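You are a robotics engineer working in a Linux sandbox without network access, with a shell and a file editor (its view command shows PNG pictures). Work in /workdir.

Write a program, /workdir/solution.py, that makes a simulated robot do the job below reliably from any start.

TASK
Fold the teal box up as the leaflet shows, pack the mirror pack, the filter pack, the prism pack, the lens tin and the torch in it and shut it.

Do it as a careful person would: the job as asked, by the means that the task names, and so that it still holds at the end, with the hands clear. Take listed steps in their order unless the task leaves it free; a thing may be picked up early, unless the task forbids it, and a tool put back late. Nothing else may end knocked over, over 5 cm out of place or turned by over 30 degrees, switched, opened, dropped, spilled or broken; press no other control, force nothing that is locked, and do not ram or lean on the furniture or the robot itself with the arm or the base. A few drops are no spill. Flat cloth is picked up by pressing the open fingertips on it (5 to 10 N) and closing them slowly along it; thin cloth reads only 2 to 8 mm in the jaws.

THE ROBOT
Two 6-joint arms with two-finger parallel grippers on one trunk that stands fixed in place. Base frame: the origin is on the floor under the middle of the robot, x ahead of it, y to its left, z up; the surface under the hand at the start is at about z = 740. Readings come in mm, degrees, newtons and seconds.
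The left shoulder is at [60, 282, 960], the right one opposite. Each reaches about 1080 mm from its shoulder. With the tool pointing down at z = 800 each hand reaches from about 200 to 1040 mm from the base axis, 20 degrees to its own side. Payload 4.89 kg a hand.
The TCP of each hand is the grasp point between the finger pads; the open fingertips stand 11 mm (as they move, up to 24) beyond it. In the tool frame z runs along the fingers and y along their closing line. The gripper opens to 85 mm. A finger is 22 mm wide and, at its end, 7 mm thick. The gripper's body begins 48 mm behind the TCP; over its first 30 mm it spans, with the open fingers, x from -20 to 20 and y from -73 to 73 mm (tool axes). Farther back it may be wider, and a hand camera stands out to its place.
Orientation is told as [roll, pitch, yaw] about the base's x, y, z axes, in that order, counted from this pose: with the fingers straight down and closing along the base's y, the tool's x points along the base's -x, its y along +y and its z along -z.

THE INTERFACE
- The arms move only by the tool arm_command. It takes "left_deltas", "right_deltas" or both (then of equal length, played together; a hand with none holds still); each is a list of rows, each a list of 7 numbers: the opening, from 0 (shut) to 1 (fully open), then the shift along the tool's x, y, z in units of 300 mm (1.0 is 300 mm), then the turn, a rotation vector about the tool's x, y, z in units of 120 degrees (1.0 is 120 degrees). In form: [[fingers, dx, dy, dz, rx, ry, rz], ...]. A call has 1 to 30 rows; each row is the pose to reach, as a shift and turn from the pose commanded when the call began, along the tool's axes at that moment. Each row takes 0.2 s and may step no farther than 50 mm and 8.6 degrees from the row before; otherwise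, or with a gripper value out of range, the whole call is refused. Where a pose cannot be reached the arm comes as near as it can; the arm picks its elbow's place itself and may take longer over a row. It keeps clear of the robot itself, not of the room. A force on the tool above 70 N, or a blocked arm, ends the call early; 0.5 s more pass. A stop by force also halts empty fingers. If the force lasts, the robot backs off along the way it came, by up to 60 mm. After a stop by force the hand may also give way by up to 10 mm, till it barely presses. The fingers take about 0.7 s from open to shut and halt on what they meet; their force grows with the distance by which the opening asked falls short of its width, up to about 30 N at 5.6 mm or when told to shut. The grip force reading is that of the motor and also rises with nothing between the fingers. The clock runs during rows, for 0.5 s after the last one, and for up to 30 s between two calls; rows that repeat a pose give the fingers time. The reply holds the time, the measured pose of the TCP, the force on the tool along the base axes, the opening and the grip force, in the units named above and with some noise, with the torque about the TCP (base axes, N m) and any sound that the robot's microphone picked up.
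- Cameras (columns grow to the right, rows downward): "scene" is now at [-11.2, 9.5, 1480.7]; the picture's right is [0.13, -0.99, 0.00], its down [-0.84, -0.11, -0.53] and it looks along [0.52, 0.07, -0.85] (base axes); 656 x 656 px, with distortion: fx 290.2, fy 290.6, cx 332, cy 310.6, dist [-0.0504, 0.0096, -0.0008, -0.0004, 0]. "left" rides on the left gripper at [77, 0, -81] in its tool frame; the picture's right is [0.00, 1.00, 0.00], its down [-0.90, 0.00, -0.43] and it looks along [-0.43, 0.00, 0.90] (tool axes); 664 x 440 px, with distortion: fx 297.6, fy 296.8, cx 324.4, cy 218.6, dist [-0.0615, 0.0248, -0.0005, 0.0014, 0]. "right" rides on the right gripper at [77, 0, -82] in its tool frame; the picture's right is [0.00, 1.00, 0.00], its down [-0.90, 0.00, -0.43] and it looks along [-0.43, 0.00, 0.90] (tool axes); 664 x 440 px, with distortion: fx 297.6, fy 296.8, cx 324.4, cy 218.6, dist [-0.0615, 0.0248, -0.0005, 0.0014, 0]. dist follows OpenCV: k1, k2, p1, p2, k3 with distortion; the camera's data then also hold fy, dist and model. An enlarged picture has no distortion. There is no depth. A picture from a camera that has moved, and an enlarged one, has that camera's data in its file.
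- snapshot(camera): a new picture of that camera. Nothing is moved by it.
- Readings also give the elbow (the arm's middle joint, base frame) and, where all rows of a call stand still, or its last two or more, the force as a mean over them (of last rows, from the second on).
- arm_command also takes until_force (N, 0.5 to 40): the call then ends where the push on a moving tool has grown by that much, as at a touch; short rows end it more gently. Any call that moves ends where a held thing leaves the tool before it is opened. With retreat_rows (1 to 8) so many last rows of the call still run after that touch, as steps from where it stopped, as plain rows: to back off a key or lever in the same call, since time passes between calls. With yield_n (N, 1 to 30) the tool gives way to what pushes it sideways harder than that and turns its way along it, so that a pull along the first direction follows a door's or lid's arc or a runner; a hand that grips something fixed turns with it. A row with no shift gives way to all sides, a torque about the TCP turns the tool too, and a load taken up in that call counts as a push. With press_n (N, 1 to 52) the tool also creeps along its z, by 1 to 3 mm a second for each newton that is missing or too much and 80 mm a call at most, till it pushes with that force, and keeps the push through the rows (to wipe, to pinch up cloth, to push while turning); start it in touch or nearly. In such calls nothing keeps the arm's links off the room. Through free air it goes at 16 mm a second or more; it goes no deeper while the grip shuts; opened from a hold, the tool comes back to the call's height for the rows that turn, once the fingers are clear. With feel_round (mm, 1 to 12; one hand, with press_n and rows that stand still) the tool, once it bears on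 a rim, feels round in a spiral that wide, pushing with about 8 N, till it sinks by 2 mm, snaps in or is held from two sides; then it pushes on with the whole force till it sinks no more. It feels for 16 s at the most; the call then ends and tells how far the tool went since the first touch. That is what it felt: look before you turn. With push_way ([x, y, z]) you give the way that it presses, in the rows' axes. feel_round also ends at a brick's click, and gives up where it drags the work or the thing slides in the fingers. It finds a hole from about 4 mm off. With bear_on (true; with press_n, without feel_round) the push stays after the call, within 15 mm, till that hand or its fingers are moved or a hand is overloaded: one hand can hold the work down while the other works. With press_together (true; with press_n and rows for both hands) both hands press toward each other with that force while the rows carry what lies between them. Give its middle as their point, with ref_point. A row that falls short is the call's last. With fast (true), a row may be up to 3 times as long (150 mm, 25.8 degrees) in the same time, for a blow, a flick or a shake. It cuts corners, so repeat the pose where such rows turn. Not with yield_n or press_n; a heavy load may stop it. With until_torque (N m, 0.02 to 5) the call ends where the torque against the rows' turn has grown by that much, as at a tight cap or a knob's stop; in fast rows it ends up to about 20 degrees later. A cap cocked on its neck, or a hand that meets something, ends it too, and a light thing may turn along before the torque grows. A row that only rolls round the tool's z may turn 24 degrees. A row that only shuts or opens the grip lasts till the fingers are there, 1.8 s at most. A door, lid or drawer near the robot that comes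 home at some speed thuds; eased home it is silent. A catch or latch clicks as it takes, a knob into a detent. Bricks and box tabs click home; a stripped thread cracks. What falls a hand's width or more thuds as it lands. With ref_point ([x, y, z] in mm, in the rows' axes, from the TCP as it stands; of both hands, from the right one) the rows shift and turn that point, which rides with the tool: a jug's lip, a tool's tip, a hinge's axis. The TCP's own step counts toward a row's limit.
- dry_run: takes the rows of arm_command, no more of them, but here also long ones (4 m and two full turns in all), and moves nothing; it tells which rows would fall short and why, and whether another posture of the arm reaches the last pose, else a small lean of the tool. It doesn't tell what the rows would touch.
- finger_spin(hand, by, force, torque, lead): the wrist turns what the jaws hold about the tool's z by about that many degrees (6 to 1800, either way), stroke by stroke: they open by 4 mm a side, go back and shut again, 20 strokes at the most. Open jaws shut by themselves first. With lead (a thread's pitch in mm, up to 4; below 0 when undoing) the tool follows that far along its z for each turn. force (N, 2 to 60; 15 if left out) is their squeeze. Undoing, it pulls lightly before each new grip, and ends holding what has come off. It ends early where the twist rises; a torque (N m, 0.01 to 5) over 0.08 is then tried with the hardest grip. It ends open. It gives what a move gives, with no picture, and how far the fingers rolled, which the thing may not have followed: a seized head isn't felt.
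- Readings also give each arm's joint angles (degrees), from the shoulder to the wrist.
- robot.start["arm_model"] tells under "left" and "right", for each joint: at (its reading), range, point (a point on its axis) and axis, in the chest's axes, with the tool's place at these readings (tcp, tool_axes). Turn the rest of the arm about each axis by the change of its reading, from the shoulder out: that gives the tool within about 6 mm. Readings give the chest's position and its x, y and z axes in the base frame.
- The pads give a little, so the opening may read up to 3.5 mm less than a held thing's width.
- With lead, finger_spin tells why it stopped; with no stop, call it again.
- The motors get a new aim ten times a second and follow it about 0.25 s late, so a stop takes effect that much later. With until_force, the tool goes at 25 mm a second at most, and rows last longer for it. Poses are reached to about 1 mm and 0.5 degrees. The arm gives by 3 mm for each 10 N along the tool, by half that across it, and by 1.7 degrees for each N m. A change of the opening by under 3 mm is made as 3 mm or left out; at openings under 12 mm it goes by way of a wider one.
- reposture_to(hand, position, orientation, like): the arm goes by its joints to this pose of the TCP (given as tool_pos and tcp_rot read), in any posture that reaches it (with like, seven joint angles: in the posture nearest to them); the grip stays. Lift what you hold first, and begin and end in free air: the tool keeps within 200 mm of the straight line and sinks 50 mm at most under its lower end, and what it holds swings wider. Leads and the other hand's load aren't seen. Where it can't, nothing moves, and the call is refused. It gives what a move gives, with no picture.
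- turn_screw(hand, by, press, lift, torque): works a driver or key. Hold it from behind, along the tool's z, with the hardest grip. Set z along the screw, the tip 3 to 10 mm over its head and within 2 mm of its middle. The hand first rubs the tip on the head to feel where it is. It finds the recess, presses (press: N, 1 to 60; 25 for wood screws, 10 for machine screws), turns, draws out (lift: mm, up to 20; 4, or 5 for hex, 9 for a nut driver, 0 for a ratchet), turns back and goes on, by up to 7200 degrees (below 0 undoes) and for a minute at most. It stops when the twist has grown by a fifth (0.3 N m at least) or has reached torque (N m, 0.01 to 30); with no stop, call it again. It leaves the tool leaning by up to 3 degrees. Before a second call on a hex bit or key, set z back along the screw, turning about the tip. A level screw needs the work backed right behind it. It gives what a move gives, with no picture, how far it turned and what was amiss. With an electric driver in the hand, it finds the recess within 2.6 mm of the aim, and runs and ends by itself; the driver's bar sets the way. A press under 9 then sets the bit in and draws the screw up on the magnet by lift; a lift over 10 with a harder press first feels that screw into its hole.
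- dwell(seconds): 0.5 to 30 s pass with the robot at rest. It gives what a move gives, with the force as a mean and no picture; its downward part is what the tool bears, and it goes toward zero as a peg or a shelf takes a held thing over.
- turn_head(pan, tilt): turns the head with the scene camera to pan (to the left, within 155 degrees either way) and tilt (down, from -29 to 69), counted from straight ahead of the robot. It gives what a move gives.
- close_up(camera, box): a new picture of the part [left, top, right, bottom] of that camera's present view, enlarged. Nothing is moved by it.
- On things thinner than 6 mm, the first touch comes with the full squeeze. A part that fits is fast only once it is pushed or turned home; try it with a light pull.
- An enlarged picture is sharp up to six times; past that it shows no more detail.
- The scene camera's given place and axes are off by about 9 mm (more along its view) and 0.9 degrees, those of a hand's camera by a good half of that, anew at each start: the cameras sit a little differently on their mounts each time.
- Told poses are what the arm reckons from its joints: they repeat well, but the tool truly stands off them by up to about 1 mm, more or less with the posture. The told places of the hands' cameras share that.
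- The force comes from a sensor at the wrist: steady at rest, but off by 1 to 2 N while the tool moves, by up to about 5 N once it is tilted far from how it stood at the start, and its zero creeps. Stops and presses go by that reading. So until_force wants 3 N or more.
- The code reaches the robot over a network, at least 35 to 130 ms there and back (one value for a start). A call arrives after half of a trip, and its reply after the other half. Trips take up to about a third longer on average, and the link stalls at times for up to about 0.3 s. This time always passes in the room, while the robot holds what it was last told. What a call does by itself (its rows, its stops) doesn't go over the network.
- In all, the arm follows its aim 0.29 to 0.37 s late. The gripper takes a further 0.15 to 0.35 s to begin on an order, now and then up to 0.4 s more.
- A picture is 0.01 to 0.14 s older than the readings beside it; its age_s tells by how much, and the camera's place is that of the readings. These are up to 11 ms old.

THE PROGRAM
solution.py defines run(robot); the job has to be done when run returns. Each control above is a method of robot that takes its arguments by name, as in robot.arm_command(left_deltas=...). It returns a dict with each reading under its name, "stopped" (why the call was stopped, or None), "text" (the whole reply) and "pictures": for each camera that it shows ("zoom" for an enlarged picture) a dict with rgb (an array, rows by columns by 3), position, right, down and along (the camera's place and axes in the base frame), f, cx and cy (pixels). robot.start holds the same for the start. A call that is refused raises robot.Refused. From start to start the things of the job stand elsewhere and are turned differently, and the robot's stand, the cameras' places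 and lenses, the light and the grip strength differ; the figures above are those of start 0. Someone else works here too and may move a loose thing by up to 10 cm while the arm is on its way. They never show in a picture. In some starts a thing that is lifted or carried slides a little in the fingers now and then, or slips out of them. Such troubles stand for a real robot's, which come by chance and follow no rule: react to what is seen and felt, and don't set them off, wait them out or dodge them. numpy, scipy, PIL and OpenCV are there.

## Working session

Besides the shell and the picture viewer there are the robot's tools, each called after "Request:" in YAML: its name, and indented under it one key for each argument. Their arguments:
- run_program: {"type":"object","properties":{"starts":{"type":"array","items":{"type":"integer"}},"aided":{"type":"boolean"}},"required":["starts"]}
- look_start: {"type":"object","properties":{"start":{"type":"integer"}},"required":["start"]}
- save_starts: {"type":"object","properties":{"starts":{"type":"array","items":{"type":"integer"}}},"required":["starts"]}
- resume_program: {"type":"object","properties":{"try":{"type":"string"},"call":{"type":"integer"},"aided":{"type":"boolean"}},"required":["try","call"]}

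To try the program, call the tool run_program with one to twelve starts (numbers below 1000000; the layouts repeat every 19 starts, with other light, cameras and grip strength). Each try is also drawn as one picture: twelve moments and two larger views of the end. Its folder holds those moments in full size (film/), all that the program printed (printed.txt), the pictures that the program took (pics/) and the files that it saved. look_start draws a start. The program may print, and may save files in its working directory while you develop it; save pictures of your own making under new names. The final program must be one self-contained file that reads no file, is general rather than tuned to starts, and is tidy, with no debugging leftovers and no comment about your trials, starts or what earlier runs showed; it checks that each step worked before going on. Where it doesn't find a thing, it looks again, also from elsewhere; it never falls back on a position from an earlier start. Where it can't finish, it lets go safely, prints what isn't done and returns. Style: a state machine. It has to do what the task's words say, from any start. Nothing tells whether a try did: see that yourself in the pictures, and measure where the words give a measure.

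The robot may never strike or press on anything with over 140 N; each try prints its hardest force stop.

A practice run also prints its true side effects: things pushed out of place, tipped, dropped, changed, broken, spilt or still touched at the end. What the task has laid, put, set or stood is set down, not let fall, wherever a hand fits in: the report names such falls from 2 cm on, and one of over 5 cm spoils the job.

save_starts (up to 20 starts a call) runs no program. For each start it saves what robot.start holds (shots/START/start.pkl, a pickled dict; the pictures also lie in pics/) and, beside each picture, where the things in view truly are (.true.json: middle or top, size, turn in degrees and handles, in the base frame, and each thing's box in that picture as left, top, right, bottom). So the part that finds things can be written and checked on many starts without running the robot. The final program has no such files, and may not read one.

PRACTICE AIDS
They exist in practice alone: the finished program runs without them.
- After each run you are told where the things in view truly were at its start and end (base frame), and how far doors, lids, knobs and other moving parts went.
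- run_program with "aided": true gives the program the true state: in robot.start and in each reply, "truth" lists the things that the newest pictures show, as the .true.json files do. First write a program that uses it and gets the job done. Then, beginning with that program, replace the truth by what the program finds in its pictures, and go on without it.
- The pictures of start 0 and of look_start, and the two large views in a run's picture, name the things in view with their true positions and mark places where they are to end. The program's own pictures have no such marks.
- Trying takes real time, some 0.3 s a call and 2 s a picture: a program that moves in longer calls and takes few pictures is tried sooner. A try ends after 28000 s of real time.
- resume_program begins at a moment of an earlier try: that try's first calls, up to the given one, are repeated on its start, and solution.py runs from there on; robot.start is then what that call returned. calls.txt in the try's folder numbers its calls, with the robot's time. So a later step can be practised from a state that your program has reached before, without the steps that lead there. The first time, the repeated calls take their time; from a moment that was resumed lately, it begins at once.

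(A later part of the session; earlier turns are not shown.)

Request:
run_program:
  starts: [248,249,250,251,252,253,254,255,256,257,258,259]
  aided: true

```text
start 248: the program ran to its end; ended at 1253 s after 562 calls; force stops 0; side effects: none; picture: runs/075_start248/film.png
truly, at the start (base frame, mm): teal box middle [392.0, 234.0, 741.0], turned -74.0 degrees; mirror pack middle [473.0, -91.0, 753.0], turned -82.0 degrees; teal box inside top [393.0, 234.0, 743.0], turned -74.0 degrees; filter pack middle [486.0, -180.0, 752.0], turned -82.0 degrees; prism pack middle [389.0, -104.0, 755.0], turned -82.0 degrees; lens tin middle [402.0, -193.0, 753.0], turned -82.0 degrees; torch middle [311.0, -160.0, 753.0], turned -82.0 degrees; blue cloth middle [611.0, -358.0, 766.0], its own corners [[733.0, -355.0, 745.0], [625.0, -395.0, 745.0], [490.0, -385.0, 764.0], [623.0, -365.0, 792.0]], 20% lying open; grey tray middle [635.0, -385.0, 752.0], turned -180.0 degrees; teal box right lid wing middle [640.0, 200.0, 741.0], turned to 0.0 degrees (shut 90.0, open 0.0); teal box right back ear middle [533.0, 159.0, 741.0], turned to 0.0 degrees (shut 90.0, open 0.0); teal box lid middle [609.0, 296.0, 741.0], turned to 0.0 degrees (shut 90.0, open 0.0); teal box back wall middle [503.0, 266.0, 741.0], turned to -0.0 degrees (shut 90.0, open 0.0); teal box right side middle [422.0, 127.0, 741.0], turned to 0.0 degrees (shut 90.0, open 0.0); cream goods tray middle [395.0, -148.0, 746.0], turned -82.0 degrees; teal box lid flap middle [711.0, 325.0, 741.0], turned to 0.0 degrees (shut 90.0, open 0.0)
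truly, at the end (base frame, mm): teal box middle [440.0, 295.0, 741.0], turned -88.0 degrees; teal box inside top [441.0, 295.0, 743.0], turned -88.0 degrees; cream goods tray middle [395.0, -148.0, 746.0], turned -82.0 degrees; teal box left lid wing middle [440.0, 378.0, 771.0], turned to 87.7 degrees (shut 90.0, open 0.0); teal box left side middle [437.0, 382.0, 766.0], turned to 89.5 degrees (shut 90.0, open 0.0); orange t-shirt middle [645.0, 705.0, 746.0], its own corners (two of the hem, then the upper outer ends) [[811.0, 829.0, 742.0], [478.0, 829.0, 742.0], [576.0, 726.0, 745.0], [713.0, 722.0, 745.0]], the middle of its top edge [645.0, 805.0, 746.0], 49% lying open; teal box lid middle [446.0, 295.0, 790.0], turned to 91.2 degrees (shut 90.0, open 0.0); teal box right side middle [443.0, 208.0, 766.0], turned to 89.6 degrees (shut 90.0, open 0.0); teal box right lid wing middle [445.0, 213.0, 771.0], turned to 87.7 degrees (shut 90.0, open 0.0); teal box wall top middle [351.0, 292.0, 790.0], turned to 88.5 degrees (shut 90.0, open 0.0); teal box back wall middle [532.0, 298.0, 766.0], turned to 88.7 degrees (shut 90.0, open 0.0); teal box lid flap middle [359.0, 292.0, 770.0], turned to 88.7 degrees (shut 90.0, open 0.0); teal box inner wall middle [355.0, 292.0, 766.0], turned to 90.7 degrees (shut 90.0, open 0.0); teal box front wall middle [348.0, 292.0, 766.0], turned to 89.4 degrees (shut 90.0, open 0.0); blue cloth middle [611.0, -358.0, 766.0], its own corners [[733.0, -355.0, 745.0], [625.0, -395.0, 745.0], [490.0, -385.0, 764.0], [623.0, -365.0, 792.0]], 20% lying open; grey tray middle [635.0, -385.0, 752.0], turned -180.0 degrees
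truly, parts that move: teal box right lid wing turns from 90 (shut) to 0 (open) degrees: 0 at the start, 0 to 127.8 on the way, 87.7 at the end; teal box right back ear turns from 90 (shut) to 0 (open) degrees: 0 at the start, -27.9 to 144.9 on the way, 89.5 at the end; teal box lid turns from 90 (shut) to 0 (open) degrees: 0 at the start, -0.2 to 91.2 on the way, 91.2 at the end; teal box back wall turns from 90 (shut) to 0 (open) degrees: -0 at the start, -0.3 to 90 on the way, 88.7 at the end; teal box right side turns from 90 (shut) to 0 (open) degrees: 0 at the start, 0 to 146.5 on the way, 89.6 at the end; teal box lid flap turns from 90 (shut) to 0 (open) degrees: 0 at the start, -0.3 to 120.8 on the way, 88.7 at the end; teal box right front ear turns from 90 (shut) to 0 (open) degrees: -0 at the start, -27.9 to 136 on the way, 89.6 at the end; teal box left back ear turns from 90 (shut) to 0 (open) degrees: 0 at the start, -27.9 to 146.6 on the way, 89.5 at the end
 The box is packed and shut.

start 249: the program ran to its end; ended at 1205 s after 529 calls; force stops 0; side effects: none; picture: runs/075_start249/film.png
truly, at the start (base frame, mm): teal box middle [456.0, 183.0, 741.0], turned -108.0 degrees; mirror pack middle [342.0, -104.0, 753.0], turned 82.0 degrees; teal box inside top [457.0, 182.0, 743.0], turned -108.0 degrees; filter pack middle [354.0, -14.0, 752.0], turned 82.0 degrees; prism pack middle [426.0, -115.0, 755.0], turned 82.0 degrees; lens tin middle [439.0, -26.0, 753.0], turned 82.0 degrees; torch middle [517.0, -82.0, 753.0], turned 82.0 degrees; teal box left back ear middle [599.0, 252.0, 741.0], turned to 0.0 degrees (shut 90.0, open 0.0); teal box back wall middle [566.0, 147.0, 741.0], turned to -0.0 degrees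 (shut 90.0, open 0.0); teal box left side middle [490.0, 288.0, 741.0], turned to 0.0 degrees (shut 90.0, open 0.0); teal box left lid wing middle [705.0, 207.0, 741.0], turned to 0.0 degrees (shut 90.0, open 0.0); teal box lid middle [671.0, 112.0, 741.0], turned to 0.0 degrees (shut 90.0, open 0.0); teal box right back ear middle [531.0, 42.0, 741.0], turned to 0.0 degrees (shut 90.0, open 0.0); teal box right side middle [421.0, 78.0, 741.0], turned to 0.0 degrees (shut 90.0, open 0.0); teal box right lid wing middle [642.0, 16.0, 741.0], turned to 0.0 degrees (shut 90.0, open 0.0); teal box left front ear middle [378.0, 324.0, 741.0], turned to -0.0 degrees (shut 90.0, open 0.0)
truly, at the end (base frame, mm): teal box middle [437.0, 294.0, 741.0], turned -89.0 degrees; teal box inside top [439.0, 294.0, 743.0], turned -89.0 degrees; cream goods tray middle [432.0, -71.0, 746.0], turned 82.0 degrees; teal box left lid wing middle [438.0, 377.0, 770.0], turned to 87.8 degrees (shut 90.0, open 0.0); teal box left side middle [436.0, 380.0, 766.0], turned to 89.7 degrees (shut 90.0, open 0.0); teal box lid middle [443.0, 294.0, 789.0], turned to 91.1 degrees (shut 90.0, open 0.0); teal box right side middle [438.0, 207.0, 766.0], turned to 89.5 degrees (shut 90.0, open 0.0); teal box right lid wing middle [441.0, 211.0, 770.0], turned to 87.7 degrees (shut 90.0, open 0.0); teal box wall top middle [348.0, 292.0, 789.0], turned to 92.7 degrees (shut 90.0, open 0.0); teal box back wall middle [529.0, 295.0, 766.0], turned to 89.1 degrees (shut 90.0, open 0.0); teal box lid flap middle [356.0, 292.0, 769.0], turned to 88.9 degrees (shut 90.0, open 0.0); teal box inner wall middle [352.0, 292.0, 766.0], turned to 86.5 degrees (shut 90.0, open 0.0); teal box front wall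 middle [345.0, 292.0, 766.0], turned to 89.4 degrees (shut 90.0, open 0.0); orange t-shirt middle [695.0, 755.0, 746.0], its own corners (two of the hem, then the upper outer ends) [[861.0, 879.0, 742.0], [529.0, 879.0, 742.0], [626.0, 776.0, 745.0], [764.0, 771.0, 745.0]], the middle of its top edge [695.0, 855.0, 746.0], 49% lying open; blue cloth middle [661.0, -309.0, 766.0], its own corners [[783.0, -305.0, 745.0], [675.0, -345.0, 745.0], [540.0, -335.0, 764.0], [673.0, -315.0, 792.0]], 20% lying open; grey tray middle [685.0, -335.0, 752.0], turned 180.0 degrees
truly, parts that move: teal box left back ear turns from 90 (shut) to 0 (open) degrees: 0 at the start, -28.3 to 146.4 on the way, 89.5 at the end; teal box back wall turns from 90 (shut) to 0 (open) degrees: -0 at the start, -0 to 90.4 on the way, 89.1 at the end; teal box left side turns from 90 (shut) to 0 (open) degrees: 0 at the start, 0 to 146.8 on the way, 89.7 at the end; teal box left lid wing turns from 90 (shut) to 0 (open) degrees: 0 at the start, 0 to 127.7 on the way, 87.8 at the end; teal box lid turns from 90 (shut) to 0 (open) degrees: 0 at the start, -0.2 to 91.1 on the way, 91.1 at the end; teal box right back ear turns from 90 (shut) to 0 (open) degrees: 0 at the start, -24.5 to 146.2 on the way, 89.5 at the end; teal box right side turns from 90 (shut) to 0 (open) degrees: 0 at the start, 0 to 144.9 on the way, 89.5 at the end; teal box right lid wing turns from 90 (shut) to 0 (open) degrees: 0 at the start, 0 to 126.7 on the way, 87.7 at the end
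 The box is packed and shut.

start 250: the program ran to its end; ended at 1251 s after 526 calls; force stops 0; side effects: none; picture: runs/075_start250/film.png
truly, at the start (base frame, mm): teal box middle [400.0, 193.0, 741.0], turned -69.0 degrees; mirror pack middle [355.0, -195.0, 753.0], turned 122.0 degrees; teal box inside top [402.0, 194.0, 743.0], turned -69.0 degrees; filter pack middle [307.0, -119.0, 752.0], turned 122.0 degrees; prism pack middle [427.0, -150.0, 755.0], turned 122.0 degrees; lens tin middle [379.0, -74.0, 753.0], turned 122.0 degrees; torch middle [475.0, -67.0, 753.0], turned 122.0 degrees; teal box lid flap middle [709.0, 314.0, 741.0], turned to 0.0 degrees (shut 90.0, open 0.0); teal box left lid wing middle [577.0, 371.0, 741.0], turned to 0.0 degrees (shut 90.0, open 0.0); teal box lid middle [611.0, 276.0, 741.0], turned to 0.0 degrees (shut 90.0, open 0.0); blue cloth middle [611.0, -359.0, 766.0], its own corners [[733.0, -355.0, 745.0], [625.0, -395.0, 745.0], [490.0, -385.0, 764.0], [623.0, -365.0, 792.0]], 20% lying open; teal box right lid wing middle [650.0, 183.0, 741.0], turned to 0.0 degrees (shut 90.0, open 0.0); teal box back wall middle [508.0, 235.0, 741.0], turned to -0.0 degrees (shut 90.0, open 0.0); teal box left back ear middle [467.0, 338.0, 741.0], turned to 0.0 degrees (shut 90.0, open 0.0); grey tray middle [635.0, -385.0, 752.0], turned 180.0 degrees; cream goods tray middle [403.0, -112.0, 746.0], turned 122.0 degrees
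truly, at the end (base frame, mm): teal box middle [436.0, 293.0, 741.0], turned -89.0 degrees; teal box inside top [438.0, 293.0, 743.0], turned -89.0 degrees; cream goods tray middle [403.0, -112.0, 746.0], turned 122.0 degrees; teal box left lid wing middle [437.0, 375.0, 771.0], turned to 87.8 degrees (shut 90.0, open 0.0); teal box left side middle [435.0, 379.0, 766.0], turned to 89.7 degrees (shut 90.0, open 0.0); orange t-shirt middle [645.0, 705.0, 746.0], its own corners (two of the hem, then the upper outer ends) [[811.0, 829.0, 742.0], [479.0, 829.0, 742.0], [576.0, 726.0, 745.0], [714.0, 721.0, 745.0]], the middle of its top edge [645.0, 805.0, 746.0], 49% lying open; teal box lid middle [442.0, 293.0, 789.0], turned to 90.4 degrees (shut 90.0, open 0.0); teal box right side middle [437.0, 206.0, 766.0], turned to 89.3 degrees (shut 90.0, open 0.0); teal box right lid wing middle [439.0, 210.0, 771.0], turned to 87.7 degrees (shut 90.0, open 0.0); teal box wall top middle [348.0, 292.0, 789.0], turned to 91.1 degrees (shut 90.0, open 0.0); teal box back wall middle [528.0, 294.0, 766.0], turned to 89.7 degrees (shut 90.0, open 0.0); teal box lid flap middle [355.0, 292.0, 769.0], turned to 89.7 degrees (shut 90.0, open 0.0); teal box inner wall middle [352.0, 292.0, 766.0], turned to 88.0 degrees (shut 90.0, open 0.0); teal box front wall middle [345.0, 292.0, 766.0], turned to 89.4 degrees (shut 90.0, open 0.0); blue cloth middle [611.0, -359.0, 766.0], its own corners [[733.0, -355.0, 745.0], [625.0, -395.0, 745.0], [490.0, -385.0, 764.0], [623.0, -365.0, 792.0]], 20% lying open; grey tray middle [635.0, -385.0, 752.0], turned 180.0 degrees
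truly, parts that move: teal box lid flap turns from 90 (shut) to 0 (open) degrees: 0 at the start, 0 to 124.4 on the way, 89.7 at the end; teal box left lid wing turns from 90 (shut) to 0 (open) degrees: 0 at the start, 0 to 128 on the way, 87.8 at the end; teal box lid turns from 90 (shut) to 0 (open) degrees: 0 at the start, -0.2 to 90.4 on the way, 90.4 at the end; teal box right lid wing turns from 90 (shut) to 0 (open) degrees: 0 at the start, 0 to 126.1 on the way, 87.7 at the end; teal box back wall turns from 90 (shut) to 0 (open) degrees: -0 at the start, -0.3 to 90.5 on the way, 89.7 at the end; teal box left back ear turns from 90 (shut) to 0 (open) degrees: 0 at the start, -32.9 to 144.7 on the way, 89.6 at the end; teal box right front ear turns from 90 (shut) to 0 (open) degrees: -0 at the start, -24.6 to 137 on the way, 89.6 at the end; teal box right side turns from 90 (shut) to 0 (open) degrees: 0 at the start, 0 to 144.9 on the way, 89.3 at the end
 The box is packed and shut.

start 251: the program ran to its end; ended at 1208 s after 534 calls; force stops 0; side effects: none; picture: runs/075_start251/film.png
truly, at the start (base frame, mm): teal box middle [391.0, 214.0, 741.0], turned -69.0 degrees; mirror pack middle [332.0, -196.0, 753.0], turned 121.0 degrees; teal box inside top [392.0, 214.0, 743.0], turned -69.0 degrees; filter pack middle [285.0, -119.0, 752.0], turned 121.0 degrees; prism pack middle [404.0, -151.0, 755.0], turned 121.0 degrees; lens tin middle [358.0, -75.0, 753.0], turned 121.0 degrees; torch middle [454.0, -69.0, 753.0], turned 121.0 degrees; blue cloth middle [611.0, -359.0, 766.0], its own corners [[733.0, -355.0, 745.0], [625.0, -395.0, 745.0], [490.0, -385.0, 764.0], [623.0, -365.0, 792.0]], 20% lying open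; grey tray middle [635.0, -385.0, 752.0], turned 180.0 degrees; cream goods tray middle [381.0, -113.0, 746.0], turned 121.0 degrees; teal box right lid wing middle [641.0, 204.0, 741.0], turned to 0.0 degrees (shut 90.0, open 0.0); teal box right back ear middle [538.0, 153.0, 741.0], turned to 0.0 degrees (shut 90.0, open 0.0); teal box lid middle [601.0, 296.0, 741.0], turned to 0.0 degrees (shut 90.0, open 0.0); kit box leaflet middle [885.0, -165.0, 873.0], turned -90.0 degrees; teal box back wall middle [499.0, 256.0, 741.0], turned to -0.0 degrees (shut 90.0, open 0.0); teal box lid flap middle [700.0, 335.0, 741.0], turned to 0.0 degrees (shut 90.0, open 0.0)
truly, at the end (base frame, mm): teal box middle [435.0, 294.0, 741.0], turned -88.0 degrees; teal box inside top [437.0, 294.0, 743.0], turned -88.0 degrees; cream goods tray middle [381.0, -113.0, 746.0], turned 121.0 degrees; teal box left lid wing middle [435.0, 377.0, 770.0], turned to 87.7 degrees (shut 90.0, open 0.0); teal box left side middle [432.0, 381.0, 766.0], turned to 89.4 degrees (shut 90.0, open 0.0); orange t-shirt middle [645.0, 705.0, 746.0], its own corners (two of the hem, then the upper outer ends) [[811.0, 829.0, 742.0], [479.0, 829.0, 742.0], [576.0, 726.0, 745.0], [714.0, 721.0, 745.0]], the middle of its top edge [645.0, 805.0, 746.0], 49% lying open; teal box lid middle [441.0, 294.0, 789.0], turned to 91.7 degrees (shut 90.0, open 0.0); teal box right side middle [438.0, 207.0, 766.0], turned to 89.2 degrees (shut 90.0, open 0.0); teal box right lid wing middle [441.0, 211.0, 770.0], turned to 87.7 degrees (shut 90.0, open 0.0); teal box wall top middle [347.0, 291.0, 790.0], turned to 90.4 degrees (shut 90.0, open 0.0); teal box back wall middle [527.0, 297.0, 766.0], turned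 to 88.6 degrees (shut 90.0, open 0.0); teal box lid flap middle [354.0, 291.0, 769.0], turned to 88.2 degrees (shut 90.0, open 0.0); teal box inner wall middle [350.0, 291.0, 766.0], turned to 88.7 degrees (shut 90.0, open 0.0); teal box front wall middle [343.0, 290.0, 766.0], turned to 89.4 degrees (shut 90.0, open 0.0); blue cloth middle [611.0, -359.0, 766.0], its own corners [[733.0, -355.0, 745.0], [625.0, -395.0, 745.0], [490.0, -385.0, 764.0], [623.0, -365.0, 792.0]], 20% lying open; grey tray middle [635.0, -385.0, 752.0], turned 180.0 degrees
truly, parts that move: teal box right lid wing turns from 90 (shut) to 0 (open) degrees: 0 at the start, 0 to 128 on the way, 87.7 at the end; teal box right back ear turns from 90 (shut) to 0 (open) degrees: 0 at the start, -27.8 to 144.5 on the way, 89.5 at the end; teal box lid turns from 90 (shut) to 0 (open) degrees: 0 at the start, -0.2 to 91.7 on the way, 91.7 at the end; teal box back wall turns from 90 (shut) to 0 (open) degrees: -0 at the start, -0 to 90.5 on the way, 88.6 at the end; teal box lid flap turns from 90 (shut) to 0 (open) degrees: 0 at the start, 0 to 124.5 on the way, 88.2 at the end; teal box right front ear turns from 90 (shut) to 0 (open) degrees: -0 at the start, -27.8 to 137 on the way, 89.6 at the end; teal box right side turns from 90 (shut) to 0 (open) degrees: 0 at the start, 0 to 146.1 on the way, 89.2 at the end; teal box left back ear turns from 90 (shut) to 0 (open) degrees: 0 at the start, -27.9 to 147.2 on the way, 89.5 at the end
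 The box is packed and shut.

start 252: the program ran to its end; ended at 1261 s after 533 calls; force stops 0; side effects: none; picture: runs/075_start252/film.png
truly, at the start (base frame, mm): teal box middle [512.0, 309.0, 741.0], turned -51.0 degrees; mirror pack middle [486.0, 62.0, 753.0], turned -20.0 degrees; teal box inside top [513.0, 310.0, 743.0], turned -51.0 degrees; filter pack middle [571.0, 32.0, 752.0], turned -20.0 degrees; prism pack middle [458.0, -18.0, 755.0], turned -20.0 degrees; lens tin middle [543.0, -49.0, 753.0], turned -20.0 degrees; torch middle [472.0, -113.0, 753.0], turned -20.0 degrees; teal box left lid wing middle [626.0, 532.0, 741.0], turned to 0.0 degrees (shut 90.0, open 0.0); teal box lid middle [687.0, 452.0, 741.0], turned to 0.0 degrees (shut 90.0, open 0.0); cream goods tray middle [500.0, -33.0, 746.0], turned -20.0 degrees; teal box left back ear middle [531.0, 467.0, 741.0], turned to 0.0 degrees (shut 90.0, open 0.0); teal box back wall middle [601.0, 382.0, 741.0], turned to -0.0 degrees (shut 90.0, open 0.0); teal box lid flap middle [769.0, 519.0, 741.0], turned to 0.0 degrees (shut 90.0, open 0.0); teal box right lid wing middle [753.0, 376.0, 741.0], turned to 0.0 degrees (shut 90.0, open 0.0); teal box right back ear middle [671.0, 296.0, 741.0], turned to 0.0 degrees (shut 90.0, open 0.0); teal box left side middle [442.0, 394.0, 741.0], turned to 0.0 degrees (shut 90.0, open 0.0)
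truly, at the end (base frame, mm): teal box middle [435.0, 296.0, 741.0], turned -89.0 degrees; teal box inside top [437.0, 296.0, 743.0], turned -89.0 degrees; cream goods tray middle [500.0, -34.0, 746.0], turned -20.0 degrees; teal box left lid wing middle [436.0, 379.0, 771.0], turned to 87.7 degrees (shut 90.0, open 0.0); teal box left side middle [433.0, 383.0, 766.0], turned to 89.4 degrees (shut 90.0, open 0.0); teal box lid middle [441.0, 296.0, 789.0], turned to 90.9 degrees (shut 90.0, open 0.0); teal box right side middle [437.0, 209.0, 766.0], turned to 89.5 degrees (shut 90.0, open 0.0); teal box right lid wing middle [439.0, 213.0, 771.0], turned to 87.7 degrees (shut 90.0, open 0.0); teal box wall top middle [347.0, 294.0, 790.0], turned to 88.2 degrees (shut 90.0, open 0.0); teal box back wall middle [527.0, 298.0, 766.0], turned to 89.1 degrees (shut 90.0, open 0.0); teal box lid flap middle [354.0, 294.0, 770.0], turned to 89.1 degrees (shut 90.0, open 0.0); teal box inner wall middle [350.0, 294.0, 766.0], turned to 90.9 degrees (shut 90.0, open 0.0); teal box front wall middle [343.0, 294.0, 766.0], turned to 89.4 degrees (shut 90.0, open 0.0); orange t-shirt middle [745.0, 755.0, 746.0], its own corners (two of the hem, then the upper outer ends) [[911.0, 879.0, 742.0], [579.0, 879.0, 742.0], [676.0, 776.0, 745.0], [814.0, 771.0, 745.0]], the middle of its top edge [745.0, 855.0, 746.0], 49% lying open; blue cloth middle [711.0, -309.0, 766.0], its own corners [[833.0, -305.0, 745.0], [725.0, -345.0, 745.0], [590.0, -335.0, 764.0], [723.0, -315.0, 792.0]], 20% lying open
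truly, parts that move: teal box left lid wing turns from 90 (shut) to 0 (open) degrees: 0 at the start, 0 to 127.6 on the way, 87.7 at the end; teal box lid turns from 90 (shut) to 0 (open) degrees: 0 at the start, -0.2 to 90.9 on the way, 90.9 at the end; teal box left back ear turns from 90 (shut) to 0 (open) degrees: 0 at the start, -25.9 to 145.9 on the way, 89.5 at the end; teal box back wall turns from 90 (shut) to 0 (open) degrees: -0 at the start, -0.1 to 90.5 on the way, 89.1 at the end; teal box lid flap turns from 90 (shut) to 0 (open) degrees: 0 at the start, 0 to 122.5 on the way, 89.1 at the end; teal box right lid wing turns from 90 (shut) to 0 (open) degrees: 0 at the start, 0 to 126.7 on the way, 87.7 at the end; teal box right back ear turns from 90 (shut) to 0 (open) degrees: 0 at the start, -27.9 to 145.7 on the way, 89.5 at the end; teal box left side turns from 90 (shut) to 0 (open) degrees: 0 at the start, 0 to 145.4 on the way, 89.4 at the end
 The box is packed and shut.

start 253: the program ran to its end; ended at 1221 s after 525 calls; force stops 0; side effects: none; picture: runs/075_start253/film.png
truly, at the start (base frame, mm): teal box middle [495.0, 92.0, 741.0], turned -50.0 degrees; mirror pack middle [482.0, -207.0, 753.0], turned -92.0 degrees; teal box inside top [496.0, 93.0, 743.0], turned -50.0 degrees; filter pack middle [479.0, -297.0, 752.0], turned -92.0 degrees; prism pack middle [397.0, -203.0, 755.0], turned -92.0 degrees; lens tin middle [394.0, -293.0, 753.0], turned -92.0 degrees; torch middle [310.0, -245.0, 753.0], turned -92.0 degrees; teal box right side middle [566.0, 7.0, 741.0], turned to 0.0 degrees (shut 90.0, open 0.0); teal box right back ear middle [654.0, 82.0, 741.0], turned to 0.0 degrees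 (shut 90.0, open 0.0); teal box back wall middle [583.0, 167.0, 741.0], turned to -0.0 degrees (shut 90.0, open 0.0); blue cloth middle [611.0, -459.0, 766.0], its own corners [[733.0, -455.0, 745.0], [625.0, -495.0, 745.0], [490.0, -485.0, 764.0], [623.0, -465.0, 792.0]], 20% lying open; teal box front wall middle [406.0, 17.0, 741.0], turned to -0.0 degrees (shut 90.0, open 0.0); teal box right front ear middle [476.0, -68.0, 741.0], turned to -0.0 degrees (shut 90.0, open 0.0); grey tray middle [635.0, -485.0, 752.0], turned 180.0 degrees; teal box left side middle [423.0, 177.0, 741.0], turned to 0.0 degrees (shut 90.0, open 0.0); teal box wall top middle [385.0, 0.0, 741.0], turned to -0.0 degrees (shut 90.0, open 0.0)
truly, at the end (base frame, mm): teal box middle [437.0, 295.0, 741.0], turned -89.0 degrees; teal box inside top [439.0, 295.0, 743.0], turned -89.0 degrees; teal box left lid wing middle [439.0, 378.0, 771.0], turned to 87.8 degrees (shut 90.0, open 0.0); teal box left side middle [436.0, 382.0, 766.0], turned to 89.7 degrees (shut 90.0, open 0.0); orange t-shirt middle [645.0, 605.0, 746.0], its own corners (two of the hem, then the upper outer ends) [[811.0, 729.0, 742.0], [479.0, 729.0, 742.0], [576.0, 626.0, 745.0], [714.0, 621.0, 745.0]], the middle of its top edge [645.0, 705.0, 746.0], 49% lying open; cream goods tray middle [395.0, -248.0, 746.0], turned -92.0 degrees; teal box lid middle [443.0, 295.0, 789.0], turned to 91.6 degrees (shut 90.0, open 0.0); teal box right side middle [439.0, 209.0, 766.0], turned to 89.6 degrees (shut 90.0, open 0.0); teal box right lid wing middle [442.0, 213.0, 771.0], turned to 87.8 degrees (shut 90.0, open 0.0); teal box wall top middle [349.0, 293.0, 789.0], turned to 92.0 degrees (shut 90.0, open 0.0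); teal box back wall middle [530.0, 297.0, 766.0], turned to 88.6 degrees (shut 90.0, open 0.0); teal box lid flap middle [357.0, 294.0, 769.0], turned to 88.3 degrees (shut 90.0, open 0.0); teal box inner wall middle [353.0, 294.0, 766.0], turned to 87.1 degrees (shut 90.0, open 0.0); teal box front wall middle [346.0, 293.0, 766.0], turned to 89.4 degrees (shut 90.0, open 0.0)
truly, parts that move: teal box right side turns from 90 (shut) to 0 (open) degrees: 0 at the start, 0 to 146 on the way, 89.6 at the end; teal box right back ear turns from 90 (shut) to 0 (open) degrees: 0 at the start, -27.5 to 144.2 on the way, 89.5 at the end; teal box back wall turns from 90 (shut) to 0 (open) degrees: -0 at the start, -0.2 to 90.3 on the way, 88.6 at the end; teal box front wall turns from 90 (shut) to 0 (open) degrees: -0 at the start, -0 to 91.2 on the way, 89.4 at the end; teal box right front ear turns from 90 (shut) to 0 (open) degrees: -0 at the start, -27.6 to 138.4 on the way, 89.6 at the end; teal box left side turns from 90 (shut) to 0 (open) degrees: 0 at the start, 0 to 146.6 on the way, 89.7 at the end; teal box wall top turns from 90 (shut) to 0 (open) degrees: -0 at the start, -0 to 98.1 on the way, 92 at the end; teal box inner wall turns from 90 (shut) to 0 (open) degrees: 0 at the start, 0 to 109.2 on the way, 87.1 at the end
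 The box is packed and shut.

start 254: the program ran to its end; ended at 1195 s after 520 calls; force stops 0; side effects: none; picture: runs/075_start254/film.png
truly, at the start (base frame, mm): teal box middle [420.0, 222.0, 741.0], turned -47.0 degrees; mirror pack middle [482.0, -100.0, 753.0], turned -93.0 degrees; teal box inside top [421.0, 224.0, 743.0], turned -47.0 degrees; filter pack middle [478.0, -190.0, 752.0], turned -93.0 degrees; prism pack middle [397.0, -96.0, 755.0], turned -93.0 degrees; lens tin middle [393.0, -186.0, 753.0], turned -93.0 degrees; torch middle [310.0, -137.0, 753.0], turned -93.0 degrees; teal box right lid wing middle [657.0, 305.0, 741.0], turned to 0.0 degrees (shut 90.0, open 0.0); teal box right back ear middle [580.0, 220.0, 741.0], turned to 0.0 degrees (shut 90.0, open 0.0); blue cloth middle [611.0, -358.0, 766.0], its own corners [[733.0, -355.0, 745.0], [625.0, -395.0, 745.0], [490.0, -385.0, 764.0], [623.0, -365.0, 792.0]], 20% lying open; grey tray middle [635.0, -385.0, 752.0], turned -180.0 degrees; teal box lid middle [586.0, 377.0, 741.0], turned to 0.0 degrees (shut 90.0, open 0.0); teal box back wall middle [505.0, 301.0, 741.0], turned to -0.0 degrees (shut 90.0, open 0.0); teal box right side middle [495.0, 141.0, 741.0], turned to 0.0 degrees (shut 90.0, open 0.0); teal box lid flap middle [663.0, 449.0, 741.0], turned to 0.0 degrees (shut 90.0, open 0.0); kit box leaflet middle [885.0, -165.0, 873.0], turned -90.0 degrees
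truly, at the end (base frame, mm): teal box middle [442.0, 292.0, 741.0], turned -88.0 degrees; teal box inside top [443.0, 292.0, 743.0], turned -88.0 degrees; cream goods tray middle [395.0, -141.0, 746.0], turned -93.0 degrees; teal box left lid wing middle [441.0, 374.0, 771.0], turned to 87.7 degrees (shut 90.0, open 0.0); teal box left side middle [439.0, 378.0, 766.0], turned to 89.6 degrees (shut 90.0, open 0.0); orange t-shirt middle [645.0, 705.0, 746.0], its own corners (two of the hem, then the upper outer ends) [[811.0, 829.0, 742.0], [478.0, 829.0, 742.0], [576.0, 726.0, 745.0], [713.0, 722.0, 745.0]], the middle of its top edge [645.0, 805.0, 746.0], 49% lying open; teal box lid middle [447.0, 292.0, 790.0], turned to 90.3 degrees (shut 90.0, open 0.0); teal box right side middle [444.0, 205.0, 766.0], turned to 89.5 degrees (shut 90.0, open 0.0); teal box right lid wing middle [446.0, 209.0, 771.0], turned to 87.7 degrees (shut 90.0, open 0.0); teal box wall top middle [353.0, 289.0, 789.0], turned to 92.0 degrees (shut 90.0, open 0.0); teal box back wall middle [533.0, 294.0, 766.0], turned to 89.7 degrees (shut 90.0, open 0.0); teal box lid flap middle [360.0, 289.0, 770.0], turned to 89.8 degrees (shut 90.0, open 0.0); teal box inner wall middle [357.0, 289.0, 766.0], turned to 87.2 degrees (shut 90.0, open 0.0); teal box front wall middle [350.0, 289.0, 766.0], turned to 89.4 degrees (shut 90.0, open 0.0); blue cloth middle [611.0, -358.0, 766.0], its own corners [[733.0, -355.0, 745.0], [625.0, -395.0, 745.0], [490.0, -385.0, 764.0], [623.0, -365.0, 792.0]], 20% lying open; grey tray middle [635.0, -385.0, 752.0], turned -180.0 degrees
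truly, parts that move: teal box right lid wing turns from 90 (shut) to 0 (open) degrees: 0 at the start, 0 to 126.9 on the way, 87.7 at the end; teal box right back ear turns from 90 (shut) to 0 (open) degrees: 0 at the start, -27.9 to 145.4 on the way, 89.6 at the end; teal box lid turns from 90 (shut) to 0 (open) degrees: 0 at the start, -0.2 to 90.3 on the way, 90.3 at the end; teal box back wall turns from 90 (shut) to 0 (open) degrees: -0 at the start, -0 to 90.4 on the way, 89.7 at the end; teal box right side turns from 90 (shut) to 0 (open) degrees: 0 at the start, 0 to 146.4 on the way, 89.5 at the end; teal box lid flap turns from 90 (shut) to 0 (open) degrees: 0 at the start, 0 to 123.1 on the way, 89.8 at the end; teal box right front ear turns from 90 (shut) to 0 (open) degrees: -0 at the start, -27.9 to 136 on the way, 89.6 at the end; teal box inner wall turns from 90 (shut) to 0 (open) degrees: 0 at the start, 0 to 109.2 on the way, 87.2 at the end
 The box is packed and shut.

start 255: the program ran to its end; ended at 1360 s after 586 calls; force stops 0; side effects: none; picture: runs/075_start255/film.png
truly, at the start (base frame, mm): teal box middle [535.0, 177.0, 741.0], turned -83.0 degrees; mirror pack middle [479.0, -131.0, 753.0], turned -92.0 degrees; teal box inside top [537.0, 177.0, 743.0], turned -83.0 degrees; filter pack middle [476.0, -221.0, 752.0], turned -92.0 degrees; prism pack middle [394.0, -128.0, 755.0], turned -92.0 degrees; lens tin middle [391.0, -218.0, 753.0], turned -92.0 degrees; torch middle [308.0, -169.0, 753.0], turned -92.0 degrees; teal box right side middle [548.0, 67.0, 741.0], turned to 0.0 degrees (shut 90.0, open 0.0); teal box right back ear middle [663.0, 81.0, 741.0], turned to 0.0 degrees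 (shut 90.0, open 0.0); teal box back wall middle [650.0, 191.0, 741.0], turned to -0.0 degrees (shut 90.0, open 0.0); teal box front wall middle [420.0, 163.0, 741.0], turned to -0.0 degrees (shut 90.0, open 0.0); teal box right front ear middle [432.0, 53.0, 741.0], turned to -0.0 degrees (shut 90.0, open 0.0); blue cloth middle [611.0, -409.0, 766.0], its own corners [[733.0, -405.0, 745.0], [625.0, -445.0, 745.0], [490.0, -435.0, 764.0], [623.0, -415.0, 792.0]], 20% lying open; teal box wall top middle [393.0, 160.0, 741.0], turned to -0.0 degrees (shut 90.0, open 0.0); teal box left side middle [522.0, 287.0, 741.0], turned to 0.0 degrees (shut 90.0, open 0.0); teal box inner wall middle [366.0, 157.0, 741.0], turned to 0.0 degrees (shut 90.0, open 0.0)
truly, at the end (base frame, mm): teal box middle [441.0, 293.0, 741.0], turned -89.0 degrees; teal box inside top [443.0, 293.0, 743.0], turned -89.0 degrees; cream goods tray middle [393.0, -173.0, 746.0], turned -92.0 degrees; teal box left lid wing middle [441.0, 376.0, 771.0], turned to 87.8 degrees (shut 90.0, open 0.0); teal box left side middle [439.0, 380.0, 766.0], turned to 89.6 degrees (shut 90.0, open 0.0); orange t-shirt middle [645.0, 655.0, 746.0], its own corners (two of the hem, then the upper outer ends) [[811.0, 779.0, 742.0], [479.0, 779.0, 742.0], [576.0, 676.0, 745.0], [714.0, 671.0, 745.0]], the middle of its top edge [645.0, 755.0, 746.0], 49% lying open; teal box lid middle [446.0, 293.0, 790.0], turned to 90.1 degrees (shut 90.0, open 0.0); teal box right side middle [443.0, 206.0, 766.0], turned to 89.5 degrees (shut 90.0, open 0.0); teal box right lid wing middle [445.0, 210.0, 771.0], turned to 87.7 degrees (shut 90.0, open 0.0); teal box wall top middle [353.0, 291.0, 789.0], turned to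 90.8 degrees (shut 90.0, open 0.0); teal box back wall middle [533.0, 295.0, 766.0], turned to 89.8 degrees (shut 90.0, open 0.0); teal box lid flap middle [360.0, 291.0, 770.0], turned to 90.0 degrees (shut 90.0, open 0.0); teal box inner wall middle [356.0, 291.0, 766.0], turned to 88.4 degrees (shut 90.0, open 0.0); teal box front wall middle [349.0, 291.0, 766.0], turned to 89.4 degrees (shut 90.0, open 0.0); blue cloth middle [611.0, -409.0, 766.0], its own corners [[733.0, -405.0, 745.0], [625.0, -445.0, 745.0], [490.0, -435.0, 764.0], [623.0, -415.0, 792.0]], 20% lying open
truly, parts that move: teal box right side turns from 90 (shut) to 0 (open) degrees: 0 at the start, 0 to 146 on the way, 89.5 at the end; teal box right back ear turns from 90 (shut) to 0 (open) degrees: 0 at the start, -27.5 to 145.9 on the way, 89.6 at the end; teal box back wall turns from 90 (shut) to 0 (open) degrees: -0 at the start, -0.2 to 90.5 on the way, 89.8 at the end; teal box front wall turns from 90 (shut) to 0 (open) degrees: -0 at the start, -0 to 90.5 on the way, 89.4 at the end; teal box right front ear turns from 90 (shut) to 0 (open) degrees: -0 at the start, -27.5 to 137.2 on the way, 89.6 at the end; teal box wall top turns from 90 (shut) to 0 (open) degrees: -0 at the start, -0 to 97.6 on the way, 90.8 at the end; teal box left side turns from 90 (shut) to 0 (open) degrees: 0 at the start, 0 to 146.6 on the way, 89.6 at the end; teal box inner wall turns from 90 (shut) to 0 (open) degrees: 0 at the start, 0 to 108.5 on the way, 88.4 at the end
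 The box is packed and shut.

start 256: the program ran to its end; ended at 1224 s after 528 calls; force stops 0; side effects: none; picture: runs/075_start256/film.png
truly, at the start (base frame, mm): teal box middle [570.0, 221.0, 741.0], turned -83.0 degrees; mirror pack middle [539.0, -159.0, 753.0], turned -96.0 degrees; teal box inside top [572.0, 221.0, 743.0], turned -83.0 degrees; filter pack middle [529.0, -249.0, 752.0], turned -96.0 degrees; prism pack middle [454.0, -150.0, 755.0], turned -96.0 degrees; lens tin middle [445.0, -240.0, 753.0], turned -96.0 degrees; torch middle [365.0, -187.0, 753.0], turned -96.0 degrees; teal box back wall middle [685.0, 236.0, 741.0], turned to -0.0 degrees (shut 90.0, open 0.0); teal box right back ear middle [699.0, 126.0, 741.0], turned to 0.0 degrees (shut 90.0, open 0.0); blue cloth middle [661.0, -408.0, 766.0], its own corners [[783.0, -405.0, 745.0], [675.0, -445.0, 745.0], [540.0, -435.0, 764.0], [673.0, -415.0, 792.0]], 20% lying open; teal box right side middle [584.0, 111.0, 741.0], turned to 0.0 degrees (shut 90.0, open 0.0); teal box left back ear middle [670.0, 345.0, 741.0], turned to 0.0 degrees (shut 90.0, open 0.0); teal box lid middle [794.0, 250.0, 741.0], turned to 0.0 degrees (shut 90.0, open 0.0); teal box right lid wing middle [811.0, 151.0, 741.0], turned to 0.0 degrees (shut 90.0, open 0.0); teal box left side middle [556.0, 330.0, 741.0], turned to 0.0 degrees (shut 90.0, open 0.0); grey tray middle [685.0, -435.0, 752.0], turned -180.0 degrees
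truly, at the end (base frame, mm): teal box middle [433.0, 295.0, 741.0], turned -89.0 degrees; teal box inside top [435.0, 295.0, 743.0], turned -89.0 degrees; cream goods tray middle [450.0, -195.0, 746.0], turned -96.0 degrees; teal box left lid wing middle [435.0, 378.0, 771.0], turned to 87.7 degrees (shut 90.0, open 0.0); teal box left side middle [432.0, 382.0, 766.0], turned to 89.3 degrees (shut 90.0, open 0.0); teal box lid middle [439.0, 295.0, 789.0], turned to 91.1 degrees (shut 90.0, open 0.0); teal box right side middle [434.0, 208.0, 766.0], turned to 89.2 degrees (shut 90.0, open 0.0); teal box right lid wing middle [437.0, 212.0, 771.0], turned to 87.7 degrees (shut 90.0, open 0.0); orange t-shirt middle [695.0, 655.0, 746.0], its own corners (two of the hem, then the upper outer ends) [[861.0, 779.0, 742.0], [528.0, 779.0, 742.0], [626.0, 676.0, 745.0], [763.0, 672.0, 745.0]], the middle of its top edge [695.0, 755.0, 746.0], 49% lying open; teal box wall top middle [345.0, 294.0, 789.0], turned to 90.7 degrees (shut 90.0, open 0.0); teal box back wall middle [525.0, 296.0, 766.0], turned to 89.0 degrees (shut 90.0, open 0.0); teal box lid flap middle [352.0, 294.0, 770.0], turned to 88.9 degrees (shut 90.0, open 0.0); teal box inner wall middle [348.0, 294.0, 766.0], turned to 88.5 degrees (shut 90.0, open 0.0); teal box front wall middle [341.0, 294.0, 766.0], turned to 89.4 degrees (shut 90.0, open 0.0)
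truly, parts that move: teal box back wall turns from 90 (shut) to 0 (open) degrees: -0 at the start, -0.1 to 90.5 on the way, 89 at the end; teal box right back ear turns from 90 (shut) to 0 (open) degrees: 0 at the start, -25.3 to 146.1 on the way, 89.5 at the end; teal box right side turns from 90 (shut) to 0 (open) degrees: 0 at the start, 0 to 145.2 on the way, 89.2 at the end; teal box left back ear turns from 90 (shut) to 0 (open) degrees: 0 at the start, -27.9 to 145.8 on the way, 89.5 at the end; teal box lid turns from 90 (shut) to 0 (open) degrees: 0 at the start, -0.2 to 91.1 on the way, 91.1 at the end; teal box right lid wing turns from 90 (shut) to 0 (open) degrees: 0 at the start, 0 to 127 on the way, 87.7 at the end; teal box left side turns from 90 (shut) to 0 (open) degrees: 0 at the start, 0 to 146.7 on the way, 89.3 at the end; teal box right front ear turns from 90 (shut) to 0 (open) degrees: -0 at the start, -25.3 to 136 on the way, 89.6 at the end
 The box is packed and shut.

start 257: the program ran to its end; ended at 1171 s after 523 calls; force stops 0; side effects: none; picture: runs/075_start257/film.png
truly, at the start (base frame, mm): teal box middle [405.0, 253.0, 741.0], turned -77.0 degrees; mirror pack middle [489.0, 39.0, 753.0], turned -89.0 degrees; teal box inside top [407.0, 253.0, 743.0], turned -77.0 degrees; filter pack middle [489.0, -51.0, 752.0], turned -89.0 degrees; prism pack middle [404.0, 38.0, 755.0], turned -89.0 degrees; lens tin middle [404.0, -52.0, 753.0], turned -89.0 degrees; torch middle [319.0, -8.0, 753.0], turned -89.0 degrees; teal box left back ear middle [492.0, 386.0, 741.0], turned to 0.0 degrees (shut 90.0, open 0.0); teal box left lid wing middle [606.0, 403.0, 741.0], turned to 0.0 degrees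 (shut 90.0, open 0.0); teal box left side middle [380.0, 361.0, 741.0], turned to 0.0 degrees (shut 90.0, open 0.0); teal box back wall middle [518.0, 279.0, 741.0], turned to -0.0 degrees (shut 90.0, open 0.0); teal box lid middle [625.0, 304.0, 741.0], turned to 0.0 degrees (shut 90.0, open 0.0); blue cloth middle [661.0, -309.0, 766.0], its own corners [[783.0, -305.0, 745.0], [675.0, -345.0, 745.0], [540.0, -335.0, 764.0], [673.0, -315.0, 792.0]], 20% lying open; teal box right back ear middle [542.0, 171.0, 741.0], turned to 0.0 degrees (shut 90.0, open 0.0); teal box lid flap middle [729.0, 328.0, 741.0], turned to 0.0 degrees (shut 90.0, open 0.0); teal box left front ear middle [266.0, 334.0, 741.0], turned to -0.0 degrees (shut 90.0, open 0.0)
truly, at the end (base frame, mm): teal box middle [434.0, 295.0, 741.0], turned -87.0 degrees; teal box inside top [436.0, 295.0, 743.0], turned -87.0 degrees; cream goods tray middle [404.0, -7.0, 746.0], turned -89.0 degrees; teal box left lid wing middle [433.0, 378.0, 771.0], turned to 87.7 degrees (shut 90.0, open 0.0); teal box left side middle [430.0, 382.0, 766.0], turned to 89.5 degrees (shut 90.0, open 0.0); teal box lid middle [440.0, 295.0, 790.0], turned to 90.9 degrees (shut 90.0, open 0.0); teal box right side middle [439.0, 209.0, 766.0], turned to 89.5 degrees (shut 90.0, open 0.0); teal box right lid wing middle [441.0, 213.0, 771.0], turned to 87.7 degrees (shut 90.0, open 0.0); teal box back wall middle [526.0, 300.0, 766.0], turned to 89.0 degrees (shut 90.0, open 0.0); teal box wall top middle [346.0, 291.0, 790.0], turned to 90.4 degrees (shut 90.0, open 0.0); teal box lid flap middle [353.0, 291.0, 770.0], turned to 89.1 degrees (shut 90.0, open 0.0); teal box inner wall middle [350.0, 291.0, 766.0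], turned to 88.7 degrees (shut 90.0, open 0.0); teal box front wall middle [343.0, 290.0, 766.0], turned to 89.4 degrees (shut 90.0, open 0.0); orange t-shirt middle [695.0, 755.0, 746.0], its own corners (two of the hem, then the upper outer ends) [[861.0, 879.0, 742.0], [529.0, 879.0, 742.0], [626.0, 776.0, 745.0], [764.0, 771.0, 745.0]], the middle of its top edge [695.0, 855.0, 746.0], 49% lying open; blue cloth middle [661.0, -309.0, 766.0], its own corners [[783.0, -305.0, 745.0], [675.0, -345.0, 745.0], [540.0, -335.0, 764.0], [673.0, -315.0, 792.0]], 20% lying open; grey tray middle [685.0, -335.0, 752.0], turned 180.0 degrees
truly, parts that move: teal box left back ear turns from 90 (shut) to 0 (open) degrees: 0 at the start, -28.6 to 145.5 on the way, 89.5 at the end; teal box left lid wing turns from 90 (shut) to 0 (open) degrees: 0 at the start, 0 to 127.5 on the way, 87.7 at the end; teal box left side turns from 90 (shut) to 0 (open) degrees: 0 at the start, 0 to 146.9 on the way, 89.5 at the end; teal box back wall turns from 90 (shut) to 0 (open) degrees: -0 at the start, -0.3 to 90.5 on the way, 89 at the end; teal box lid turns from 90 (shut) to 0 (open) degrees: 0 at the start, -0.2 to 90.9 on the way, 90.9 at the end; teal box right back ear turns from 90 (shut) to 0 (open) degrees: 0 at the start, -30.1 to 144.2 on the way, 89.5 at the end; teal box lid flap turns from 90 (shut) to 0 (open) degrees: 0 at the start, 0 to 122.8 on the way, 89.1 at the end; teal box left front ear turns from 90 (shut) to 0 (open) degrees: -0 at the start, -28.6 to 136 on the way, 89.6 at the end
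 The box is packed and shut.

start 258: the program ran to its end; ended at 1261 s after 537 calls; force stops 0; side effects: none; picture: runs/075_start258/film.png
truly, at the start (base frame, mm): teal box middle [548.0, 190.0, 741.0], turned -24.0 degrees; mirror pack middle [521.0, -118.0, 753.0], turned -83.0 degrees; teal box inside top [549.0, 191.0, 743.0], turned -24.0 degrees; filter pack middle [532.0, -208.0, 752.0], turned -83.0 degrees; prism pack middle [437.0, -128.0, 755.0], turned -83.0 degrees; lens tin middle [447.0, -218.0, 753.0], turned -83.0 degrees; torch middle [358.0, -183.0, 753.0], turned -83.0 degrees; blue cloth middle [661.0, -408.0, 766.0], its own corners [[783.0, -405.0, 745.0], [675.0, -445.0, 745.0], [540.0, -435.0, 764.0], [673.0, -415.0, 792.0]], 20% lying open; teal box left side middle [447.0, 235.0, 741.0], turned to 0.0 degrees (shut 90.0, open 0.0); grey tray middle [685.0, -435.0, 752.0], turned -180.0 degrees; teal box back wall middle [596.0, 295.0, 741.0], turned to -0.0 degrees (shut 90.0, open 0.0); teal box front wall middle [501.0, 84.0, 741.0], turned to -0.0 degrees (shut 90.0, open 0.0); teal box left back ear middle [495.0, 340.0, 741.0], turned to 0.0 degrees (shut 90.0, open 0.0); teal box left front ear middle [399.0, 128.0, 741.0], turned to -0.0 degrees (shut 90.0, open 0.0); teal box right side middle [649.0, 144.0, 741.0], turned to 0.0 degrees (shut 90.0, open 0.0); teal box wall top middle [489.0, 59.0, 741.0], turned to -0.0 degrees (shut 90.0, open 0.0)
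truly, at the end (base frame, mm): teal box middle [434.0, 293.0, 741.0], turned -89.0 degrees; teal box inside top [436.0, 293.0, 743.0], turned -89.0 degrees; cream goods tray middle [442.0, -173.0, 746.0], turned -83.0 degrees; teal box left lid wing middle [435.0, 376.0, 771.0], turned to 87.7 degrees (shut 90.0, open 0.0); teal box left side middle [432.0, 380.0, 766.0], turned to 89.5 degrees (shut 90.0, open 0.0); teal box lid middle [440.0, 294.0, 789.0], turned to 90.9 degrees (shut 90.0, open 0.0); teal box right side middle [436.0, 207.0, 766.0], turned to 89.2 degrees (shut 90.0, open 0.0); teal box right lid wing middle [438.0, 211.0, 771.0], turned to 87.7 degrees (shut 90.0, open 0.0); orange t-shirt middle [695.0, 655.0, 746.0], its own corners (two of the hem, then the upper outer ends) [[861.0, 779.0, 742.0], [528.0, 779.0, 742.0], [626.0, 676.0, 745.0], [763.0, 672.0, 745.0]], the middle of its top edge [695.0, 755.0, 746.0], 49% lying open; teal box wall top middle [346.0, 291.0, 789.0], turned to 90.7 degrees (shut 90.0, open 0.0); teal box back wall middle [526.0, 295.0, 766.0], turned to 89.1 degrees (shut 90.0, open 0.0); teal box lid flap middle [353.0, 292.0, 770.0], turned to 89.0 degrees (shut 90.0, open 0.0); teal box inner wall middle [349.0, 292.0, 766.0], turned to 88.5 degrees (shut 90.0, open 0.0); teal box front wall middle [342.0, 291.0, 766.0], turned to 89.4 degrees (shut 90.0, open 0.0)
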